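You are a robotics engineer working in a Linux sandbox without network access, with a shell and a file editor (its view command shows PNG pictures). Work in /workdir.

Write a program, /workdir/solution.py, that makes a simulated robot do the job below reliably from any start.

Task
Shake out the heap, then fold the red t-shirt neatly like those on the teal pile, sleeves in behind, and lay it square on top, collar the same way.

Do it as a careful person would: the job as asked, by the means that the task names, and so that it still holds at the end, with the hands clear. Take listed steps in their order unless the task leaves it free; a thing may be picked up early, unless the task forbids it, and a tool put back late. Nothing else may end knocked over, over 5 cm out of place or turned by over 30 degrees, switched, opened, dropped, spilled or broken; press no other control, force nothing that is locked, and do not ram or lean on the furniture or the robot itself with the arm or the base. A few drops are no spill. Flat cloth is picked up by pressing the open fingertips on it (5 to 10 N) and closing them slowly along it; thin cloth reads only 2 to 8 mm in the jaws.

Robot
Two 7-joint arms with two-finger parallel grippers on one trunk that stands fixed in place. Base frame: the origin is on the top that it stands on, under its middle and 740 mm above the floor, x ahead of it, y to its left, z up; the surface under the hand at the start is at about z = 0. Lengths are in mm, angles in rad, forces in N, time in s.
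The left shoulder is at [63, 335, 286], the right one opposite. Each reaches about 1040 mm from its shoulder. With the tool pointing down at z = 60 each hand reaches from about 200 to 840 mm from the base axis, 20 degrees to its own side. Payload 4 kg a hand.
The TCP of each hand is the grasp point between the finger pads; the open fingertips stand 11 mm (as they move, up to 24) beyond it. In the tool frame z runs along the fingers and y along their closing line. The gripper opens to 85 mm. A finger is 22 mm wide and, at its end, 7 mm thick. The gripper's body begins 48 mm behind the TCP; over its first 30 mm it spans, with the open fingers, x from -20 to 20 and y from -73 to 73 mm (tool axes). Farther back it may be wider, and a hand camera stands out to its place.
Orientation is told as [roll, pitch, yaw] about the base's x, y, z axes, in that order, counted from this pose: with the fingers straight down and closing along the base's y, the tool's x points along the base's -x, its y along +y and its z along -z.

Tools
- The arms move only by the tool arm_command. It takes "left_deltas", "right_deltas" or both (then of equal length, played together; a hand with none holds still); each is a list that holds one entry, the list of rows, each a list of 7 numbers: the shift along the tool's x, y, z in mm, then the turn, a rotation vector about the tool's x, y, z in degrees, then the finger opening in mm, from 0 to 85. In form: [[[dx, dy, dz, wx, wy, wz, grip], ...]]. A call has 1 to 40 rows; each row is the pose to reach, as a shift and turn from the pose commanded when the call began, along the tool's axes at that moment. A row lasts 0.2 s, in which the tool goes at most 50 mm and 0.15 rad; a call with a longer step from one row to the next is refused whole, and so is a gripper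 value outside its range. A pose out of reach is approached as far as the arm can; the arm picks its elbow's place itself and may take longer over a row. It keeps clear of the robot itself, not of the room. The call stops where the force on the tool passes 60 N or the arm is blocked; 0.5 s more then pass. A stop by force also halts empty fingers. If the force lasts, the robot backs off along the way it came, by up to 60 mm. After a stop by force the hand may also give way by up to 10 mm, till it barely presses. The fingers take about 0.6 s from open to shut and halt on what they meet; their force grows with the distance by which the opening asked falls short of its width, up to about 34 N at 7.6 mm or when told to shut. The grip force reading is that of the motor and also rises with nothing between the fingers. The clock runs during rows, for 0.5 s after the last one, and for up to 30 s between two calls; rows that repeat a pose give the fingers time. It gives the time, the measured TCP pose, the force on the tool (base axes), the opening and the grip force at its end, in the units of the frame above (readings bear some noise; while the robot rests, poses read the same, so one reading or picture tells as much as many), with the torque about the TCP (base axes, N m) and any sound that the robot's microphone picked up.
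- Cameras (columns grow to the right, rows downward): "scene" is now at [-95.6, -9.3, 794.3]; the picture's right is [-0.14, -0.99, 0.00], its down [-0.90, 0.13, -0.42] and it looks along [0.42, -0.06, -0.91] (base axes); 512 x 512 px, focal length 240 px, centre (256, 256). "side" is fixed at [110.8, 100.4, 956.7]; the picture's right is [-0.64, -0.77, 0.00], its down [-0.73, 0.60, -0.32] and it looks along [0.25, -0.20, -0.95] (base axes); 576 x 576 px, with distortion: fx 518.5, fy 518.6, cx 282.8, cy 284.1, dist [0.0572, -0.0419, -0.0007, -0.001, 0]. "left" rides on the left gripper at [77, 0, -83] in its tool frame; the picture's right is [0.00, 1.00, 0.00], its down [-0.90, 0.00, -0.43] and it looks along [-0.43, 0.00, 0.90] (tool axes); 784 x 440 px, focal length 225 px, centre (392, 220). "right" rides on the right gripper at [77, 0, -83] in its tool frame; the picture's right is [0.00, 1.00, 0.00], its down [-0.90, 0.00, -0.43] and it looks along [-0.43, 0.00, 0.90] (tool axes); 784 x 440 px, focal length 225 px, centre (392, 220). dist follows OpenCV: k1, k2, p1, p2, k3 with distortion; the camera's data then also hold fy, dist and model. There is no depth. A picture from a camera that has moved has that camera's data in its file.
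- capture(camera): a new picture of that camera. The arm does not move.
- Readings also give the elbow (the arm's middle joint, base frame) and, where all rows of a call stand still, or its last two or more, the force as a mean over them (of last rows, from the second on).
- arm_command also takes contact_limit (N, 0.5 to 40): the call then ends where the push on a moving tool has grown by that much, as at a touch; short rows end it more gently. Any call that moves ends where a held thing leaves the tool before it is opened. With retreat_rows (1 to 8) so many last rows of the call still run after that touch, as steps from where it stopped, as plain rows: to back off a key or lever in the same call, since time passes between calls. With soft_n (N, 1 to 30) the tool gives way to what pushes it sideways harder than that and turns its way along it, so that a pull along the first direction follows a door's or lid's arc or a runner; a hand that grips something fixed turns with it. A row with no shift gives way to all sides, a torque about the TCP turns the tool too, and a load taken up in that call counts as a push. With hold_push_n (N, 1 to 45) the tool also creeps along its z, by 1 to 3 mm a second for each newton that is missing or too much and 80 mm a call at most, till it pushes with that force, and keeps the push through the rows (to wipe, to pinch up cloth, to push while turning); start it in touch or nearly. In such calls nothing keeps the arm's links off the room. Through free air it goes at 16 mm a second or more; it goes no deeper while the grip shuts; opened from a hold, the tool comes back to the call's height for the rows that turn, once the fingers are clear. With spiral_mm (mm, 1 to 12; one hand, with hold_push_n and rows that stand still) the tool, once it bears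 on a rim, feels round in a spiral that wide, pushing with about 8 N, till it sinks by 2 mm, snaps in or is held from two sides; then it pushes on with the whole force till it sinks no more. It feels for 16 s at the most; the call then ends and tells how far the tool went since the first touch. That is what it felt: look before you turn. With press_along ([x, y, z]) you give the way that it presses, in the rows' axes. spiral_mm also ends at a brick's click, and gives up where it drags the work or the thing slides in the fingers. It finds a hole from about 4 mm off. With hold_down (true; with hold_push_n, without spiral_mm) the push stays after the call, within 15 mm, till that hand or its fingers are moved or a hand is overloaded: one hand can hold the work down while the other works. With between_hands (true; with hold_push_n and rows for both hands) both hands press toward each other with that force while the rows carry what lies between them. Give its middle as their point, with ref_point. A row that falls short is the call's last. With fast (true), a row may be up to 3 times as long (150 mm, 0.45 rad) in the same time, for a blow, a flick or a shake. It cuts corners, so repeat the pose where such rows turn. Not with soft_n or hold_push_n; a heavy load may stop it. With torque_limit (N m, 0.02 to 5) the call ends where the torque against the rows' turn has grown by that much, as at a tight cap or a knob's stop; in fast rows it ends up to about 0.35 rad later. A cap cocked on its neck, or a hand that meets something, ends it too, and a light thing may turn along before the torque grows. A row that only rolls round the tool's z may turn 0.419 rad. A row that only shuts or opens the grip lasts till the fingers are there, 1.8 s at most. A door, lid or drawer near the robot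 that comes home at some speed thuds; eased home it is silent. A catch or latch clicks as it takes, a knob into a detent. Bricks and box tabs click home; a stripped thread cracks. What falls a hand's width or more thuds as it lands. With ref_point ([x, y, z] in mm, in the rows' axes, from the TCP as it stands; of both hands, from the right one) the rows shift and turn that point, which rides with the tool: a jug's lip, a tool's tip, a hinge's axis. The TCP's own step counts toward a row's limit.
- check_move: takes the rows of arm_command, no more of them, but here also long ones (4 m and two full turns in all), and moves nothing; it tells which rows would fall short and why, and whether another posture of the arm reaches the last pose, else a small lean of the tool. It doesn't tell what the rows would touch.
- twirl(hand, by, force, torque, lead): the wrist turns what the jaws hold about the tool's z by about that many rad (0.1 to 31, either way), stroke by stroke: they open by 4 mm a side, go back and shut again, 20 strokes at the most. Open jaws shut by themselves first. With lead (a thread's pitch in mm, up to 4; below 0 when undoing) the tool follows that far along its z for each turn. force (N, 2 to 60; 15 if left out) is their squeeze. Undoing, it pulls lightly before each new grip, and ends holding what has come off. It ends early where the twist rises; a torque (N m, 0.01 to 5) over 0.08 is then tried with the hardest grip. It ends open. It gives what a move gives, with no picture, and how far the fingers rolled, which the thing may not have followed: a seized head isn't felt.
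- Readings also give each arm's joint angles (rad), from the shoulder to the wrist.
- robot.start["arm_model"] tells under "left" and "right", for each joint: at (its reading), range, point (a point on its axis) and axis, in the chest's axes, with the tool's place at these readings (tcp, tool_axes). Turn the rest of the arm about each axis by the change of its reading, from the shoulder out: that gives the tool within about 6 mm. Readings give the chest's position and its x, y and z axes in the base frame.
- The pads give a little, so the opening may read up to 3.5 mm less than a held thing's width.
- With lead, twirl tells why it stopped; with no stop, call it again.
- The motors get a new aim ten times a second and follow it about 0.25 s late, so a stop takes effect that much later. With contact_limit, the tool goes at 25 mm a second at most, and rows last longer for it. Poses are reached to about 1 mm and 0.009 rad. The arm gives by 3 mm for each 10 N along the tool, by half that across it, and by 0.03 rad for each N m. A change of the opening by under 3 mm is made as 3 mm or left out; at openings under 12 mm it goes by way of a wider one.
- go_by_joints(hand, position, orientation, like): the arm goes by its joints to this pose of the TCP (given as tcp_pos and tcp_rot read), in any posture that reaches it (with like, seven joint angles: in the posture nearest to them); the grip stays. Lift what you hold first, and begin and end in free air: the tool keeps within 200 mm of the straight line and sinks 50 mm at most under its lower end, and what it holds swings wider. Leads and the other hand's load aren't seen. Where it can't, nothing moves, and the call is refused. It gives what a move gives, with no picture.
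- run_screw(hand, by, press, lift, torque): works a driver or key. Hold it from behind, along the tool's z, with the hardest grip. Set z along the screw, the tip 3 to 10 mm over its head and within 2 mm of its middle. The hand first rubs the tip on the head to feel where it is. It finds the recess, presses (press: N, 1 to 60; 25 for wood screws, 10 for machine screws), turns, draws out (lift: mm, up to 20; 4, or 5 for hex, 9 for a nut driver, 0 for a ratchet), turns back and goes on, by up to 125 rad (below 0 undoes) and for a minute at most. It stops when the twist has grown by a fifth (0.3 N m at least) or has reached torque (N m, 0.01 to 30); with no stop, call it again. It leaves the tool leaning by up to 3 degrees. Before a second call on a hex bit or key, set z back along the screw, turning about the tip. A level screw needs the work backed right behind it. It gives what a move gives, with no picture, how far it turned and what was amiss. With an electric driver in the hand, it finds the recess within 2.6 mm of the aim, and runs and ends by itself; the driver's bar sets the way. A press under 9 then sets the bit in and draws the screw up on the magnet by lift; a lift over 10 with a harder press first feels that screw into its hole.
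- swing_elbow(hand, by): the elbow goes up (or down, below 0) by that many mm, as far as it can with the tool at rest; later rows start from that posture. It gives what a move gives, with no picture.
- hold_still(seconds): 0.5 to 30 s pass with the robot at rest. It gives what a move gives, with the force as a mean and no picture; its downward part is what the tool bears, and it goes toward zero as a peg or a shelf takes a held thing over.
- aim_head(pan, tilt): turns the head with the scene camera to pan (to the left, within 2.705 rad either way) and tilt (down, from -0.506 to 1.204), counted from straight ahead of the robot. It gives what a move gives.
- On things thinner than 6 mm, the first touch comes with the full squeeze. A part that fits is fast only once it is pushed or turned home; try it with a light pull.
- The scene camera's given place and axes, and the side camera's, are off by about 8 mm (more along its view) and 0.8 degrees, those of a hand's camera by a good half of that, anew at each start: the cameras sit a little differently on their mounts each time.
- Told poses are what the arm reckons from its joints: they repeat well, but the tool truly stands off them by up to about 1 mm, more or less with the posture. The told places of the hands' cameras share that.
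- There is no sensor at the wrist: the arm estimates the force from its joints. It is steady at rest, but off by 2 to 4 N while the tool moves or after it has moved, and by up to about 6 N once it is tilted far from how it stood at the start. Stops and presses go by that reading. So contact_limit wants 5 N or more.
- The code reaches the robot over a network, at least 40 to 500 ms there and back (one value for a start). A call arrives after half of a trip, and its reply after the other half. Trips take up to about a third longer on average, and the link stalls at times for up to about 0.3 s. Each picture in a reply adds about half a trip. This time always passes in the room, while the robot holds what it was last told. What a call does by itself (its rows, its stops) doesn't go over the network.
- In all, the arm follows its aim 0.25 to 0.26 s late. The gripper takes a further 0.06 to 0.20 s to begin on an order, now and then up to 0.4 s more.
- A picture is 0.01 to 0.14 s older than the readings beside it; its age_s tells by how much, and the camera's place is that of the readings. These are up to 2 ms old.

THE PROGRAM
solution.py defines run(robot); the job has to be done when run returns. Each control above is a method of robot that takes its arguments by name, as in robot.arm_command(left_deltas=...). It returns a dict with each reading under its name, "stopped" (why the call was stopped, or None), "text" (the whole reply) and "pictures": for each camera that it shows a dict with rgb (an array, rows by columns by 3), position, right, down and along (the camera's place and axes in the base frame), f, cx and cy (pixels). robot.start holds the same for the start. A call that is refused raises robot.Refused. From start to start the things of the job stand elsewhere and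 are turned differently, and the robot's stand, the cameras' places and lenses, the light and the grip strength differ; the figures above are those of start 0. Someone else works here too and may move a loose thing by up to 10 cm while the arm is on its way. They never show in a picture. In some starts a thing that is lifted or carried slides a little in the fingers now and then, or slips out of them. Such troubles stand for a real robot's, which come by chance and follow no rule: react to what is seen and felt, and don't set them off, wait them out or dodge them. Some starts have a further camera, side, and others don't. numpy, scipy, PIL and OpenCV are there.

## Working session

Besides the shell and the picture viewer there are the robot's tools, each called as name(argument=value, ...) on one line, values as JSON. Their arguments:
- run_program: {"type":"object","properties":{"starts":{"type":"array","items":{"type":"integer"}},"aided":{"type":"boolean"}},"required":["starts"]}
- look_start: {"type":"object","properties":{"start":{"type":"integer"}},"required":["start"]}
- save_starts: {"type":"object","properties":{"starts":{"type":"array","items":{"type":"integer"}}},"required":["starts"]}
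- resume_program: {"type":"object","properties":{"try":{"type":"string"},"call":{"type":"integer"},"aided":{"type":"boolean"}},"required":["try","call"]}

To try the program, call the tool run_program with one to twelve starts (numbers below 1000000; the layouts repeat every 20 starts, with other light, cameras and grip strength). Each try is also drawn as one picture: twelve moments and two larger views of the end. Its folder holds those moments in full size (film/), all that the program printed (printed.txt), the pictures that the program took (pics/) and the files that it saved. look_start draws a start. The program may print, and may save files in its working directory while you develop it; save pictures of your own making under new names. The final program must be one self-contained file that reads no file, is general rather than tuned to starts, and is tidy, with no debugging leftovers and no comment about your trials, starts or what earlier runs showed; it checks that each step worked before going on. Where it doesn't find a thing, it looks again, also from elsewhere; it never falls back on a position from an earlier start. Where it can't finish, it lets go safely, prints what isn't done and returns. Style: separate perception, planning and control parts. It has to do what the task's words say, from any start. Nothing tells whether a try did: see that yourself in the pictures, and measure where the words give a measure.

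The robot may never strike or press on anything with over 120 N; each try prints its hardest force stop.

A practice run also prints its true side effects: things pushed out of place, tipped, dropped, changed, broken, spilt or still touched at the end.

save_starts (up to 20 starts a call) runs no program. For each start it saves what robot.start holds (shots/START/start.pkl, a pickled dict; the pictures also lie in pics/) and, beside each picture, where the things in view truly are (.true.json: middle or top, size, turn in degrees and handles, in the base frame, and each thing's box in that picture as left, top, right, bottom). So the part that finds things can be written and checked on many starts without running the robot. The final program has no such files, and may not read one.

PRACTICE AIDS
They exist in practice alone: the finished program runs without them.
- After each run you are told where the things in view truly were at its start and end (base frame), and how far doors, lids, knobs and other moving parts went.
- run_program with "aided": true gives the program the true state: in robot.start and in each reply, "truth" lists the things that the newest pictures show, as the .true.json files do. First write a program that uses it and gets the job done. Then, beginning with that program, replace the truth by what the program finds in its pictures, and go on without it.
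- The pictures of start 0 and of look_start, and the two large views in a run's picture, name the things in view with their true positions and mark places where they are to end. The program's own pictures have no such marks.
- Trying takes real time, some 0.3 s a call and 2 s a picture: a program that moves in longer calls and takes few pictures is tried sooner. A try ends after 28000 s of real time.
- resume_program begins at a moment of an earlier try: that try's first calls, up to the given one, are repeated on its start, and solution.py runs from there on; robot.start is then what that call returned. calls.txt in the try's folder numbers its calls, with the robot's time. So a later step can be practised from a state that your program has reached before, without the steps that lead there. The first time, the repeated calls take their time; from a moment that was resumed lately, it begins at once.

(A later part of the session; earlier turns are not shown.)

View /workdir/tmp/o2.jpg

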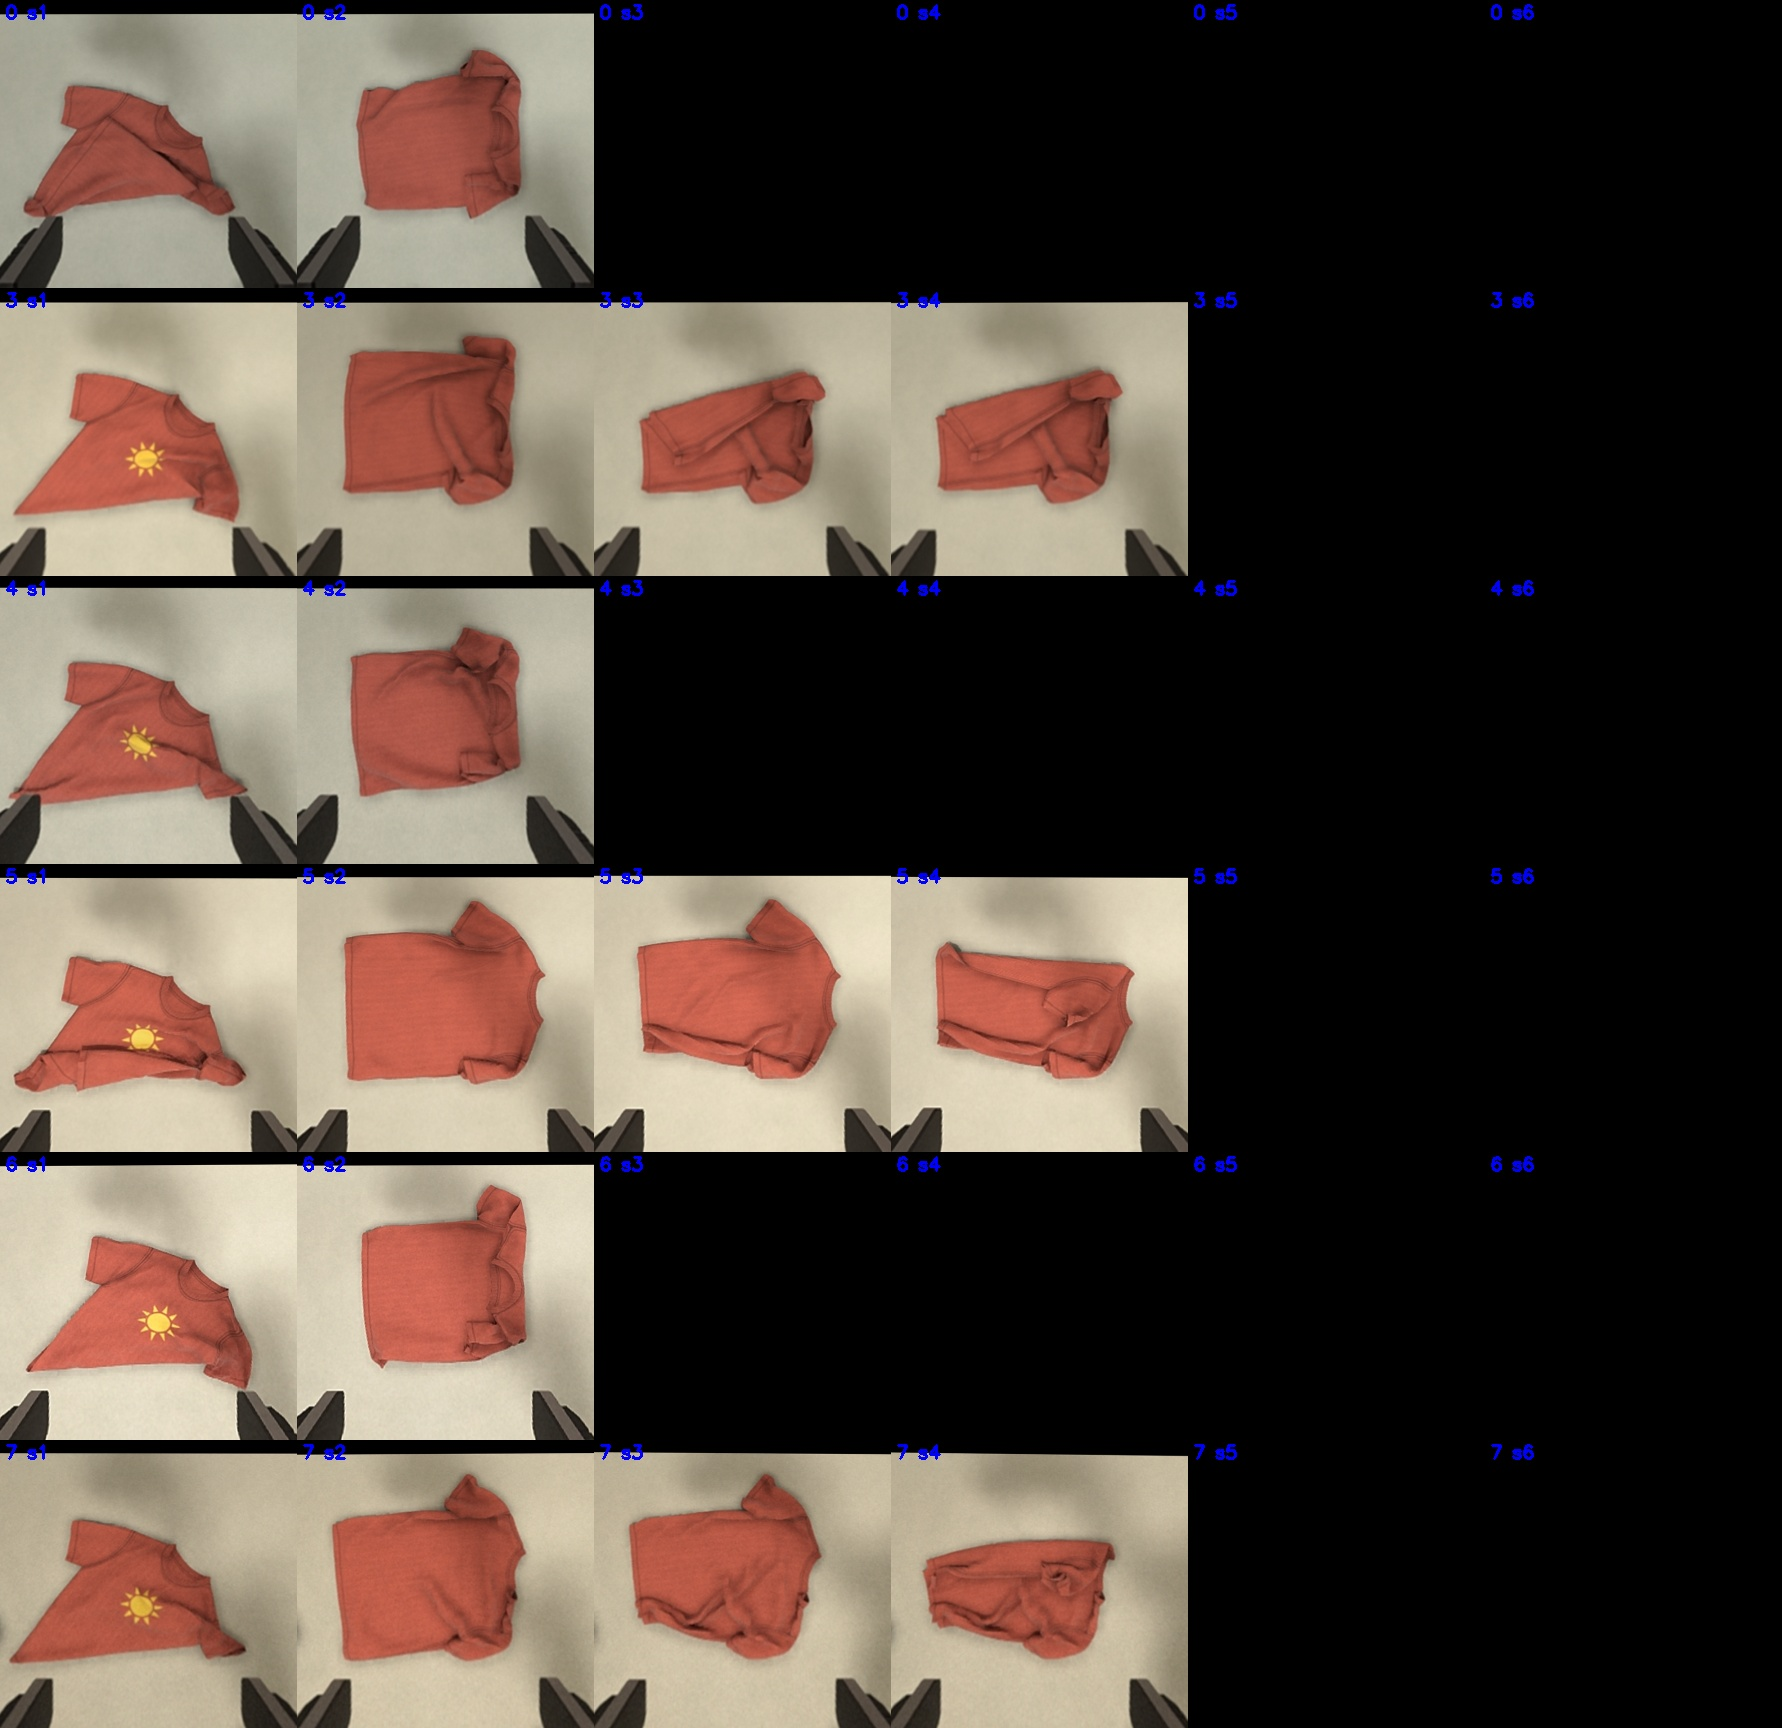

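View /workdir/tmp/o.jpg

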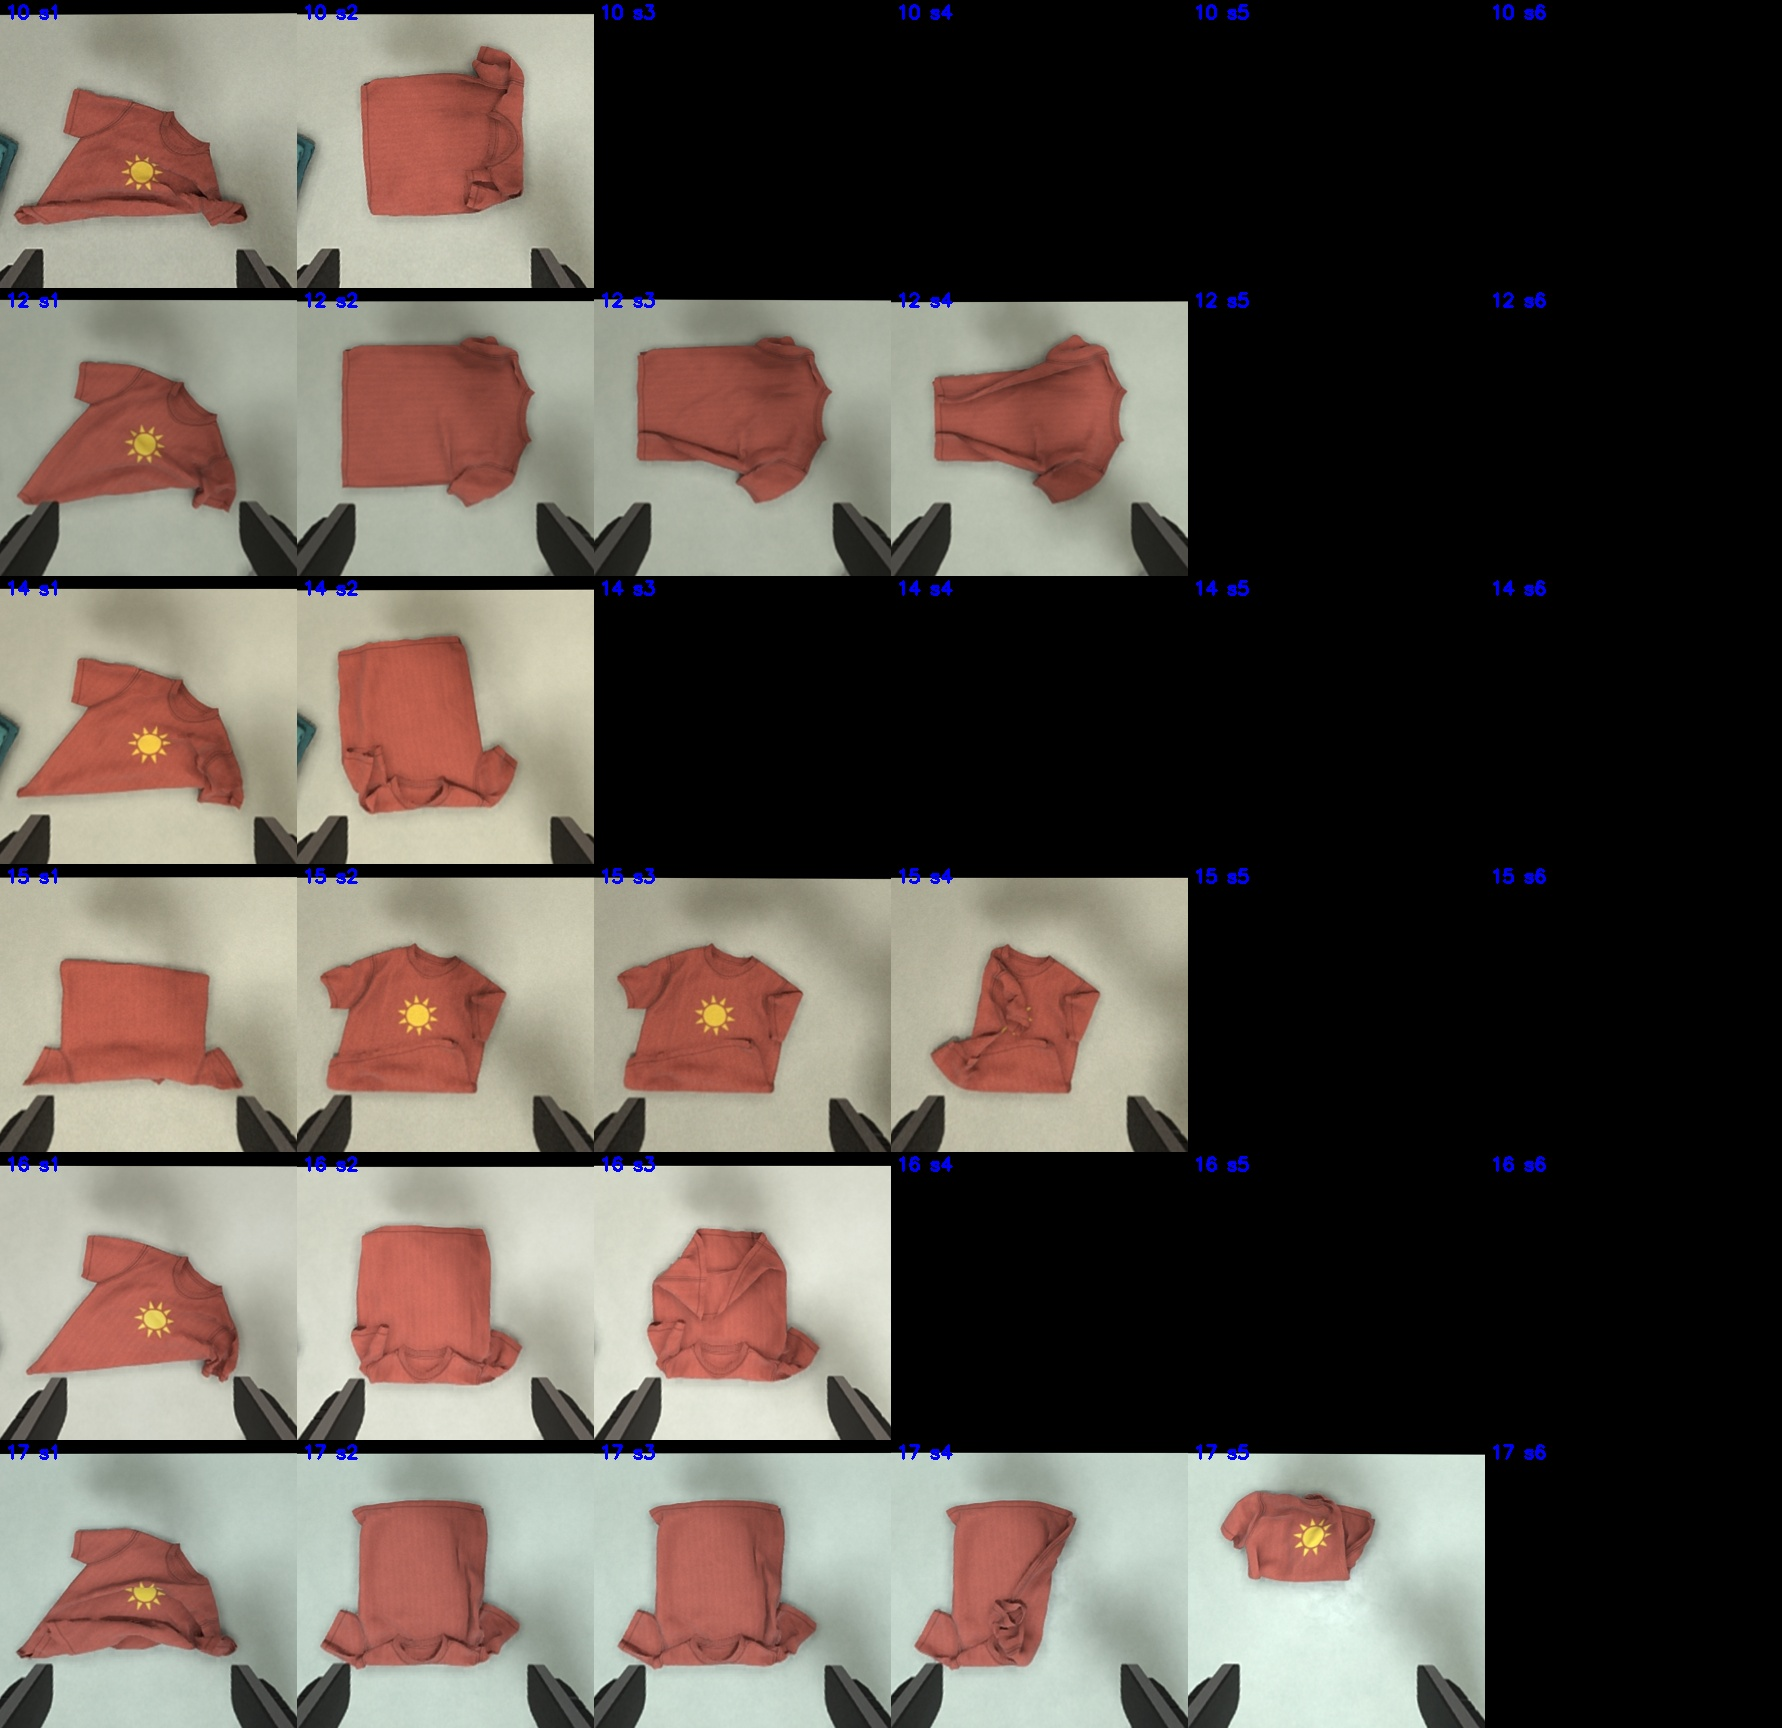

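```bash
cd /workdir; ls; ls dev runs; wc -l dev/*.py solution.py; cat dev/lib0.py dev/arm0.py
```

```text
dev
pics
runs
shots
solution.py
start0
tmp
dev:
__pycache__
arm0.py
fit0.py
grid.py
lib0.py
lib1.py
mock0.py
show.py
util.py

runs:
002_start1
003_start0
004_start0
005_start0
005_start20
005_start40
005_start60
006_start0
006_start10
006_start12
006_start14
006_start15
006_start16
006_start17
006_start3
006_start4
006_start5
006_start6
006_start7
007_start0
007_start3
007_start4
007_start5
008_start0
008_start10
008_start12
008_start14
008_start15
008_start16
008_start17
008_start3
008_start4
008_start5
008_start6
008_start7
   17 dev/arm0.py
   45 dev/fit0.py
   14 dev/grid.py
  127 dev/lib0.py
  108 dev/lib1.py
   32 dev/mock0.py
   10 dev/show.py
   24 dev/util.py
   73 solution.py
  450 total
import numpy as np, time, os, cv2
from util import ortho
_f=open('log.txt','w')
def print(*a):
    _f.write(' '.join(str(x) for x in a)+'\n');_f.flush()
from scipy.spatial.transform import Rotation as Rot, Slerp
R0=np.diag([-1.,1,-1]); v=lambda *a: np.array(a,float); PI=np.pi
def ori(r=0,p=0,y=0): return Rot.from_euler('xyz',[r,p,y]).as_matrix()@R0
def tool(cam_az,tilt=0.,tilt_az=None):
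    """camera side of the tool toward cam_az; fingers lean by tilt toward tilt_az (default: camera side)"""
    R=ori(0,0,cam_az+PI)
    if tilt_az is None: tilt_az=cam_az
    ax=v(np.sin(tilt_az),-np.cos(tilt_az),0)
    return Rot.from_rotvec(ax*tilt).as_matrix()@R
def rpy(R): return [float(a) for a in Rot.from_matrix(R@R0).as_euler('xyz')]
class Kin:
    def __init__(s,m,chest):
        s.at=np.array(m['at']);s.rng=np.array(m['range']);s.pt=np.array(m['point'])+chest;s.ax=np.array(m['axis']);s.ax/=np.linalg.norm(s.ax,axis=1)[:,None]
        s.tcp=np.array(m['tcp'])+chest;s.R=np.array(m['tool_axes']).T
    def fk(s,q):
        R=np.eye(3);t=np.zeros(3);P=[];A=[]
        Rs=Rot.from_rotvec(s.ax*(q-s.at)[:,None]).as_matrix()
        for i in range(7):
            P.append(R@s.pt[i]+t);A.append(R@s.ax[i])
            t=t+R@(s.pt[i]-Rs[i]@s.pt[i]);R=R@Rs[i]
        return R@s.tcp+t,R@s.R,np.array(P),np.array(A)
    def ik(s,p,R,q,it=60,w=(0,0,1,0,0,0,0)):
        q=np.array(q,float);w=np.array(w)
        for k in range(it):
            t,Q,P,A=s.fk(q)
            e=np.r_[(p-t)/300,Rot.from_matrix(R@Q.T).as_rotvec()]
            J=np.vstack([np.cross(A,t-P).T/300,A.T])
            Ji=J.T@np.linalg.inv(J@J.T+1e-3*np.eye(6))
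            d=Ji@e+(np.eye(7)-Ji@J)@(-.3*w*q)*(k<it-10)
            q=np.clip(q+d*min(1,.3/np.abs(d).max()),s.rng[:,0],s.rng[:,1])
        return q,np.linalg.norm(e)*300
class A:
    def __init__(s,robot):
        s.r=robot;s.st=robot.start;s.g={h:(85 if s.st[h+'_grip_width']>40 else 0) for h in('left','right')}
        if 'arm_model' in s.st: s.k={h:Kin(s.st['arm_model'][h],np.array(s.st['chest position'])) for h in s.g}
    def pose(s,h): return np.array(s.st[h+'_tcp_pos'],float),ori(*s.st[h+'_tcp_rot'])
    def log(s,t0,what):
        st=s.st
        print('#%d %s real %.1f clk %.1f'%(s.r._n-1,what,time.time()-t0,st['clock']),st['stopped'] or '',*['%s %s F%s w%s/%s'%(h[0],[round(x) for x in st[h+'_tcp_pos']],[round(x) for x in st[h+'_wrist_force']],st[h+'_grip_width'],st[h+'_grasp_force']) for h in s.g])
        for l in st['text'].split('\n'):
            if l.split(':')[0] not in st and 'allow a turn' not in l: print('    !',l)
    def rows(s,paths,check=False,**kw):
        a={}
        for h,path in paths.items():
            p0,Q=s.pose(h)
            a[h+'_deltas']=[[[*map(float,Q.T@(p-p0)),*map(float,np.degrees(Rot.from_matrix(Q.T@R).as_rotvec())),float(g)] for p,R,g in path]]
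        t0=time.time()
        if check:
            r=s.r.check_move(**a);print(time.time()-t0,r);return r
        s.st=s.r.arm_command(**a,**kw)
        for h,path in paths.items(): s.g[h]=path[-1][2]
        s.log(t0,'rows %d'%len(path))
    def go(s,step=45,n=1,turn=.14,**kw):
        t={h:kw.pop(h) for h in('left','right') if h in kw}
        for h in t:
            p0,Q=s.pose(h);p,R,g=(list(t[h])+[None,None])[:3]
            t[h]=(p0 if p is None else np.array(p,float),Q if R is None else R,s.g[h] if g is None else g)
            p,R,g=t[h]
            n=max(n,int(np.ceil(np.linalg.norm(p-p0)/step)),int(np.ceil(Rot.from_matrix(Q.T@R).magnitude()/turn)))
        paths={}
        for h,(p,R,g) in t.items():
            p0,Q=s.pose(h);w=Rot.from_matrix(Q.T@R).as_rotvec()
            paths[h]=[(p0+(p-p0)*k/n,Q@Rot.from_rotvec(w*k/n).as_matrix(),g) for k in range(1,n+1)]
        s.rows(paths,**kw)
    def joints(s,h,p,R):
        sh=s.k[h].pt[1];az=np.arctan2(p[1]-sh[1],p[0]-sh[0])
        q,e=s.k[h].ik(np.array(p,float),R,[az*s.k[h].ax[0][2],.5,0,1.4,0,1.2,0])
        t0=time.time();s.st=s.r.go_by_joints(hand=h,position=[float(x) for x in p],orientation=rpy(R),like=[float(x) for x in q]);s.log(t0,'joints')
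    def cap(s,*cams):
        out=[]
        for c in cams:
            r=s.r.capture(camera=c);out.append(r['pictures'][c])
            s.t=([t for t in r.get('truth',[]) if 'neck' in t]+[getattr(s,'t',None)])[0]
            if 'truth' in r and c==cams[0]: print('#%d'%s.r._n,c,[{k:t[k] for k in('own_corners','neck','lies_open','top_z')} for t in r['truth'] if 'neck' in t])
        return out
def start_no(): return int(os.getcwd().split('start')[-1].split('_')[0])
def shirt(st): return [t for t in st['truth'] if 'neck' in t][0]
def tips(w): return 24-13*(max(w-10,0)/75)**2

SH={'left':v(63,335),'right':v(63,-335)}
def azim(u): return np.arctan2(u[1],u[0])
def unit(u): return u/np.linalg.norm(u)
def out_az(h,p): return azim(np.array(p[:2])-SH[h])
def pick_az(h,p,az,pref=None):
    o=out_az(h,p) if pref is None else pref
    return (az-o+PI/2)%PI-PI/2+o
def red(rgb):
    f=rgb.astype(np.float32)+1;R,G,B=f[...,0],f[...,1],f[...,2]
    return ((R>1.6*G)&(R>1.6*B)&(G<1.45*B)&(R>40))|((R>1.9*B)&(G>1.7*B)&(G>.7*R))
def blob(pic,z=5):
    im=ortho(pic,0,740,-470,470,2.,z);m=red(im).astype(np.uint8)
    m=cv2.morphologyEx(m,cv2.MORPH_OPEN,np.ones((3,3)))
    n,l,st,_=cv2.connectedComponentsWithStats(m);k=1+np.argmax(st[1:,4])
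    r,c=np.nonzero(l==k);return np.c_[740-2.*r,470-2.*c]
def path(a,h,way,n):
    """way: list of (p,R,g); n rows per leg"""
    p0,Q=a.pose(h);out=[]
    for (p,R,g),m in zip(way,n):
        w=Rot.from_matrix(Q.T@R).as_rotvec()
        out+=[(p0+(p-p0)*k/m,Q@Rot.from_rotvec(w*k/m).as_matrix(),g) for k in range(1,m+1)];p0,Q=p,R
    return out
def route(a,ways,step=48,**kw):
    n=None
    for h,way in ways.items():
        p0,Q=a.pose(h);m=[]
        for p,R,g in way:
            m.append(max(1,int(np.ceil(np.linalg.norm(p-p0)/step)),int(np.ceil(Rot.from_matrix(Q.T@R).magnitude()/(.14*step/48)))));p0,Q=p,R
        n=m if n is None else np.maximum(n,m)
    P={h:path(a,h,w,n) for h,w in ways.items()};N=sum(n)
    for i in range(0,N,40): a.rows({h:p[i:i+40] for h,p in P.items()},**kw)
def pinch(a,T,mode,w=35):
    route(a,{h:[(v(*p,110),R,w),(v(*p,30),R,w)] for h,(p,R) in T.items()})
    if mode==0: a.rows({h:[(*a.pose(h),g) for g in (w,w,w*.55,0)] for h in T},hold_push_n=7)
    elif mode==1: a.rows({h:[(*a.pose(h),g) for g in (w,0)] for h in T},hold_push_n=7)
    else:
        P={}
        for h,(p,R) in T.items():
            F=a.st[h+'_wrist_force'][2];z=a.pose(h)[0][2]
            dz=-6 if F<3 else -(8-F)/3.3
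            q=v(*p,z+dz)
            P[h]=[(q+v(0,0,.6*(k%2)),R,g) for k,g in enumerate((w,w,w*.8,w*.6,w*.4,w*.2,0,0))]
        a.rows(P)
import numpy as np
SHO={'left':np.array([62.,332,286]),'right':np.array([62.,-332,286])}
UP,FO,HA=421.,314.,309.5
def posture(h,p,R):
    S=SHO[h];z=R[...,:,2];W=p-HA*z;d=W-S;D=np.linalg.norm(d,axis=-1);Dc=np.clip(D,120,UP+FO-1)
    r=np.linalg.norm(d[...,:2],axis=-1);el=np.arctan2(d[...,2],r)+np.arccos((UP**2+Dc**2-FO**2)/(2*UP*Dc))
    o=d[...,:2]/r[...,None]
    E=S+UP*np.concatenate([o*np.cos(el)[...,None],np.sin(el)[...,None]],-1)
    f=(W-E);f/=np.linalg.norm(f,axis=-1,keepdims=True)
    return E,W,D,np.arccos(np.clip((f*z).sum(-1),-1,1))
def balls(h,p,R):
    E,W,D,b=posture(h,p,R);S=np.broadcast_to(SHO[h],E.shape)
    C=[S*[1,1,.3],S*[1,1,.65]]+[S+(E-S)*k for k in np.linspace(0,1,7)]+[E+(W-E)*k for k in np.linspace(.2,1,5)]
    r=[50]*9+[45]*5
    for q,rr in (((0,0,-250),45),((0,0,-190),45),((0,0,-130),42),((0,35,-75),30),((0,-35,-75),30),((0,0,-10),20),((77,0,-90),25),((55,0,-175),40)):
        C.append(p+R@np.array(q,float));r.append(rr)
    return np.stack(C,-2),np.array(r,float)
```

```bash
cd /workdir; cat dev/lib1.py dev/util.py dev/fit0.py
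```

```text
import numpy as np, time, os, cv2, itertools
from scipy.spatial.transform import Rotation
from arm0 import *
from lib0 import Kin,print,start_no,shirt,ori,rpy,v,PI,azim,unit
import fit0
HANDS=('left','right');TIP=24.
def wrap(a): return (a+PI)%(2*PI)-PI
def heading(a): return np.stack([np.cos(a),np.sin(a)],-1)
# stance: x,y,z of the fingertips, yaw of camera side, lean x, lean y
def tool_pose(s):
    s=np.asarray(s,float);f=s.reshape(-1,6);z=np.zeros(len(f))
    R=(Rotation.from_rotvec(np.c_[f[:,5],-f[:,4],z])*Rotation.from_rotvec(np.c_[z,z,f[:,3]])).as_matrix()@np.diag([1.,-1,-1])
    R=R.reshape(s.shape[:-1]+(3,3));return s[...,:3]-TIP*R[...,:,2],R
def outward(h,s): return np.arctan2(s[...,1]-SHO[h][1],s[...,0]-SHO[h][0])
def reach_margin(h,s):
    p,R=tool_pose(s);E,W,D,b=posture(h,p,R)
    return np.minimum(np.minimum(D-240,730-D),(2.03-b)*250)
def autolean(h,s):
    s=np.array(s,float);L=np.array([0,.1,-.1,.2,-.2,.3,-.3,.4,-.4,.5,.6,.7,.8,.9,1,1.1,1.2,1.3])
    c=np.repeat(s[:,None],len(L),1);c[...,4:]+=heading(outward(h,s))[:,None]*L[:,None]
    want=np.clip(s[:,2:3]/3+8,0,45)
    k=np.minimum(reach_margin(h,c),want).argmax(1);return c[np.arange(len(s)),k]
def densify(W,step=45.):
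    n=np.ones(len(next(iter(W.values())))-1,int)
    for w in W.values():
        p,R=tool_pose(w);d=np.diff(w,axis=0)
        n=np.maximum(n,np.ceil(np.maximum(np.maximum(np.linalg.norm(np.diff(p,axis=0),axis=1),np.linalg.norm(d[:,:3],axis=1))/step,np.linalg.norm(d[:,3:],axis=1)/(.135*step/45))).astype(int))
    t=np.concatenate([i+np.arange(1,m+1)/m for i,m in enumerate(n)])
    return {h:np.stack([np.interp(t,np.arange(len(w)),w[:,j]) for j in range(6)],1) for h,w in W.items()}
def clearance(W):
    B={h:balls(h,*tool_pose(w)) for h,w in W.items()};m=[]
    for h,(C,r) in B.items():
        m+=[reach_margin(h,W[h]).min()+20,(np.linalg.norm(C[...,:2],axis=-1)-r-40).min(),((2.95-np.abs(W[h][:,3]-outward(h,W[h])))*100).min()]
    if len(B)==2: m.append((np.linalg.norm(B['left'][0][:,:,None]-B['right'][0][:,None],axis=-1)-B['left'][1][:,None]-B['right'][1]).min()+20)
    return min(m)
def assign(tracks,hands=None):
    best=None
    for hs in ([hands] if hands else itertools.permutations(HANDS,len(tracks))):
        opts=[]
        for h,t in zip(hs,tracks):
            t=np.array([list(x)+[0]*(6-len(x)) for x in t],float);l=autolean(h,t);l[0]=t[0]
            rel=l[:,3]-outward(h,l);mid=(rel.max()+rel.min())/2;k=np.round(mid/PI)
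            opts.append([l-v(0,0,0,PI*j,0,0) for j in(k-1,k,k+1)])
        for ws in itertools.product(*opts):
            W=dict(zip(hs,ws));D=densify(W,80);c=clearance({h:np.vstack([W[h][:1],D[h]]) for h in W})
            c2=min(c,60)-3*sum(np.abs(w[:,3]-outward(h,w)).max() for h,w in W.items())
            if best is None or c2>best[0]: best=(c2,c,W)
    return best[2],best[1]
class Hands:
    def __init__(s,robot):
        s.r=robot;s.st=robot.start;s.grip={h:85. for h in HANDS};s.at={};s.cmd={}
        s.k={h:Kin(s.st['arm_model'][h],np.array(s.st['chest position'])) for h in HANDS}
    def log(s,t0,what):
        st=s.st
        print('#%d %s real %.1f clk %.1f'%(s.r._n-1,what,time.time()-t0,st['clock']),st['stopped'] or '',*['%s %s F%s w%s/%s'%(h[0],[round(x) for x in st[h+'_tcp_pos']],[round(x) for x in st[h+'_wrist_force']],st[h+'_grip_width'],st[h+'_grasp_force']) for h in HANDS])
        for l in st['text'].split('\n'):
            if not l.startswith(('left_','right_','clock','chest','head')) and 'allow a turn' not in l: print('    !',l)
    def home(s,h,stance):
        p,R=tool_pose(stance);az=outward(h,np.array(stance))
        q,e=s.k[h].ik(p,R,[az*s.k[h].ax[0][2],.5,0,1.4,0,1.2,0])
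        t0=time.time();s.st=s.r.go_by_joints(hand=h,position=p.tolist(),orientation=rpy(R),like=q.tolist());s.log(t0,'joints')
        s.at[h]=np.array(stance,float);s.cmd[h]=(p,R)
    def rows(s,P,grip=None,what='',**kw):
        n=len(next(iter(P.values())))
        G={h:np.broadcast_to(s.grip[h] if grip is None else grip,n).astype(float) for h in P}
        for i in range(0,n,40):
            a={}
            for h,w in P.items():
                p,R=tool_pose(w[i:i+40]);p0,Q=s.cmd[h]
                a[h+'_deltas']=[np.c_[(p-p0)@Q,np.degrees(Rotation.from_matrix(Q.T@R).as_rotvec()),G[h][i:i+40]].tolist()]
            t0=time.time();s.st=s.r.arm_command(**a,**kw);s.log(t0,what+' rows %d'%len(p))
            for h,w in P.items():
                s.at[h]=w[i:i+40][-1].copy();s.cmd[h]=tool_pose(s.at[h]);s.grip[h]=G[h][i:i+40][-1]
                p=np.array(s.st[h+'_tcp_pos']);R=ori(*s.st[h+'_tcp_rot'])
                if s.st['stopped'] or Rotation.from_matrix(R.T@s.cmd[h][1]).magnitude()>.04 or np.linalg.norm(p-s.cmd[h][0])>15:
                    print('   OFF',h,(p-s.cmd[h][0]).round());s.cmd[h]=(p,R);s.at[h][:3]=p+TIP*R[:,2];raise RuntimeError('off')
                elif 'hold_push_n' in kw:
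                    p[2]-=2;s.cmd[h]=(p,s.cmd[h][1]);s.at[h][:3]=p+TIP*R[:,2]
    def follow(s,W,step=45.,**kw):
        s.rows(densify({h:np.vstack([s.at[h],w]) for h,w in W.items()},step),**kw)
    def travel(s,T,then=None,**kw):
        W={}
        for h,t in T.items():
            a=s.at[h];t=np.array(t,float);k=np.linspace(0,1,6)[1:,None];w=a+(t-a)*k
            az=outward(h,a)+(outward(h,t)-outward(h,a))*k[:,0];r0,r1=(np.linalg.norm(x[:2]-SHO[h][:2]) for x in(a,t))
            w[:,:2]=SHO[h][:2]+heading(az)*(r0+(r1-r0)*k)
            up=a.copy();up[2]=max(a[2],min(t[2],130));w[:-1,2]=np.maximum(w[:-1,2],up[2])
            W[h]=np.vstack([up,autolean(h,w[:-1]),t]+([then[h]] if then else []))
        print('   travel clearance %.0f'%clearance(densify(W)))
        s.follow(W,**kw)
    def pinch(s,T,w=35):
        s.travel({h:t+v(0,0,110-t[2],0,0,0) for h,t in T.items()},{h:t+v(0,0,7,0,0,0) for h,t in T.items()},grip=w,what='approach')
        s.rows({h:np.array([s.at[h]]*2) for h in T},grip=[w,0],hold_push_n=7,what='pinch')
    def release(s,hs,w=35):
        s.rows({h:np.array([s.at[h]]+[s.at[h]+v(0,0,k,0,0,0) for k in(10,45,90)]) for h in hs},grip=w,what='release')
    def do(s,tracks,w=35,hands=None,step=45.,what=''):
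        W,c=assign(tracks,hands);print('GESTURE',what,list(W),'clearance %.0f'%c)
        s.pinch({h:x[0] for h,x in W.items()},w)
        s.follow({h:x[1:] for h,x in W.items()},step,what=what);return W
    def cap(s,*cams):
        out=[]
        for c in cams:
            r=s.r.capture(camera=c);out.append(r['pictures'][c])
            for t in r.get('truth',[]):
                if 'neck' in t: s.t=t
                elif t['centre'][2]>25: s.pile=t
            if 'truth' in r and c==cams[0]: print('#%d'%(s.r._n-1),c,{k:s.t[k] for k in('own_corners','neck','lies_open','top_z','corners')})
        return out
import pickle,numpy as np,cv2,json,glob,os
def project(p,P):
    d=np.asarray(P,float)-np.asarray(p['position'])
    x=d@np.asarray(p['right']);y=d@np.asarray(p['down']);z=d@np.asarray(p['along'])
    z=np.where(z>1e-6,z,np.nan)
    x=x/z;y=y/z
    if 'dist' in p:
        k1,k2,p1,p2,k3=p['dist'];r2=x*x+y*y;k=1+k1*r2+k2*r2*r2+k3*r2**3
        x,y=x*k+2*p1*x*y+p2*(r2+2*x*x),y*k+p1*(r2+2*y*y)+2*p2*x*y
    return np.stack([x*p['f']+p['cx'],y*p.get('fy',p['f'])+p['cy']],-1)
def ortho(p,x0,x1,y0,y1,res,z=0):
    xs=np.arange(x1,x0,-res);ys=np.arange(y1,y0,-res)
    X,Y=np.meshgrid(xs,ys,indexing='ij')
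    uv=np.nan_to_num(project(p,np.stack([X,Y,np.full_like(X,z,dtype=float)],-1)),nan=-10).astype(np.float32)
    return cv2.remap(p['rgb'],uv[...,0]-.5,uv[...,1]-.5,cv2.INTER_CUBIC)
def load(f):
    p=json.load(open(f[:-4]+'.json'));p['rgb']=cv2.imread(f)[:,:,::-1].copy()
    for k in('position','right','down','along'):p[k]=np.array(p[k])
    return p
def tile(ims,n):
    h=max(i.shape[0] for i in ims);w=max(i.shape[1] for i in ims)
    ims=[cv2.copyMakeBorder(i,0,h-i.shape[0],0,w-i.shape[1],0) for i in ims]
    while len(ims)%n: ims.append(ims[0]*0)
    return np.vstack([np.hstack(ims[r:r+n]) for r in range(0,len(ims),n)])
import numpy as np,cv2
from util import ortho
from scipy.optimize import minimize
from scipy.ndimage import map_coordinates
HALF=np.array([(0,14),(30,10),(53,0),(62,14),(140,45),(245,115),(195,195),(165,170),(167,440),(0,442)],float)
OUT=np.vstack([HALF,HALF[-2:0:-1]*[-1,1]])
X1,Y1=740,470
def red(rgb):
    f=rgb.astype(np.float32)+1;R,G,B=f[...,0],f[...,1],f[...,2]
    return ((R>1.6*G)&(R>1.6*B)&(G<1.45*B)&(R>40))|((R>1.9*B)&(G>1.7*B)&(G>.7*R))
def mask(pic,z=4,res=2.):
    im=ortho(pic,0,X1,-Y1,Y1,res,z);m=red(im).astype(np.uint8)
    m=cv2.morphologyEx(m,cv2.MORPH_OPEN,np.ones((2,2)));m=cv2.morphologyEx(m,cv2.MORPH_CLOSE,np.ones((3,3)))
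    c=max(cv2.findContours(m,cv2.RETR_EXTERNAL,cv2.CHAIN_APPROX_NONE)[0],key=cv2.contourArea)
    m=np.zeros_like(m);cv2.drawContours(m,[c],0,1,-1);return im,m
def place(pose,P):
    x,y,t=pose;d=np.array([np.cos(t),np.sin(t)]);a=np.array([-d[1],d[0]])
    P=np.asarray(P,float);return np.array([x,y])+P[...,:1]*a+P[...,1:]*d
def px(P,res=2.): return np.stack([(Y1-P[...,1])/res,(X1-P[...,0])/res],-1)
def dense(P,step=6):
    o=[]
    for a,b in zip(P[:-1],P[1:]):
        n=max(1,int(np.linalg.norm(b-a)/step));o+=[a+(b-a)*k/n for k in range(n)]
    return np.array(o+[P[-1]])
def fit(m,kind='upper'):
    sd=(cv2.distanceTransform(1-m,cv2.DIST_L2,5)-cv2.distanceTransform(m,cv2.DIST_L2,5))*2
    H=HALF[:6] if kind=='upper' else HALF
    E=dense(np.vstack([H[:0:-1]*[-1,1],H]))
    W=np.where(np.abs(E[:,0])<145,1.,.35) if kind=='upper' else np.ones(len(E))
    I=np.array([(a,d) for a in(-100,-50,0,50,100) for d in (70,120,170)],float)
    def look(P): u=px(P);return map_coordinates(sd,[u[...,1],u[...,0]],order=1,mode='nearest')
    def cost(p): return (W*np.minimum(np.abs(look(place(p,E))),25)).sum()/W.sum()+np.clip(look(place(p,I))+5,0,25).mean()
    c=max(cv2.findContours(m,cv2.RETR_EXTERNAL,cv2.CHAIN_APPROX_NONE)[0],key=len)[::5,0]
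    C=np.c_[X1-2.*c[:,1],Y1-2.*c[:,0]];cand=[]
    for t in np.arange(0,2*np.pi,.12):
        e=place((0,0,t),E-[0,14]);i=place((0,0,t),I-[0,14])
        s=(W*np.minimum(np.abs(look(C[:,None]+e)),25)).sum(1)/W.sum()+np.clip(look(C[:,None]+i)+5,0,25).mean(1)
        k=s.argmin();cand.append((s[k],*(C[k]-14*np.array([np.cos(t),np.sin(t)])),t))
    cand.sort();out=[]
    for s,x,y,t in cand[:10]:
        r=minimize(lambda q:cost((q[0],q[1],q[2]/200)),(x,y,t*200),method='Nelder-Mead',options=dict(initial_simplex=np.array([x,y,t*200])+np.vstack([np.zeros(3),np.eye(3)*8]),xatol=.3,fatol=.02))
        out.append((r.fun,r.x[0],r.x[1],r.x[2]/200))
    out.sort();b=out[0]
    other=[o[0] for o in out if np.hypot(o[1]-b[1],o[2]-b[2])>40]
    return np.array(b[1:]),b[0],(other+[99])[0],look
```

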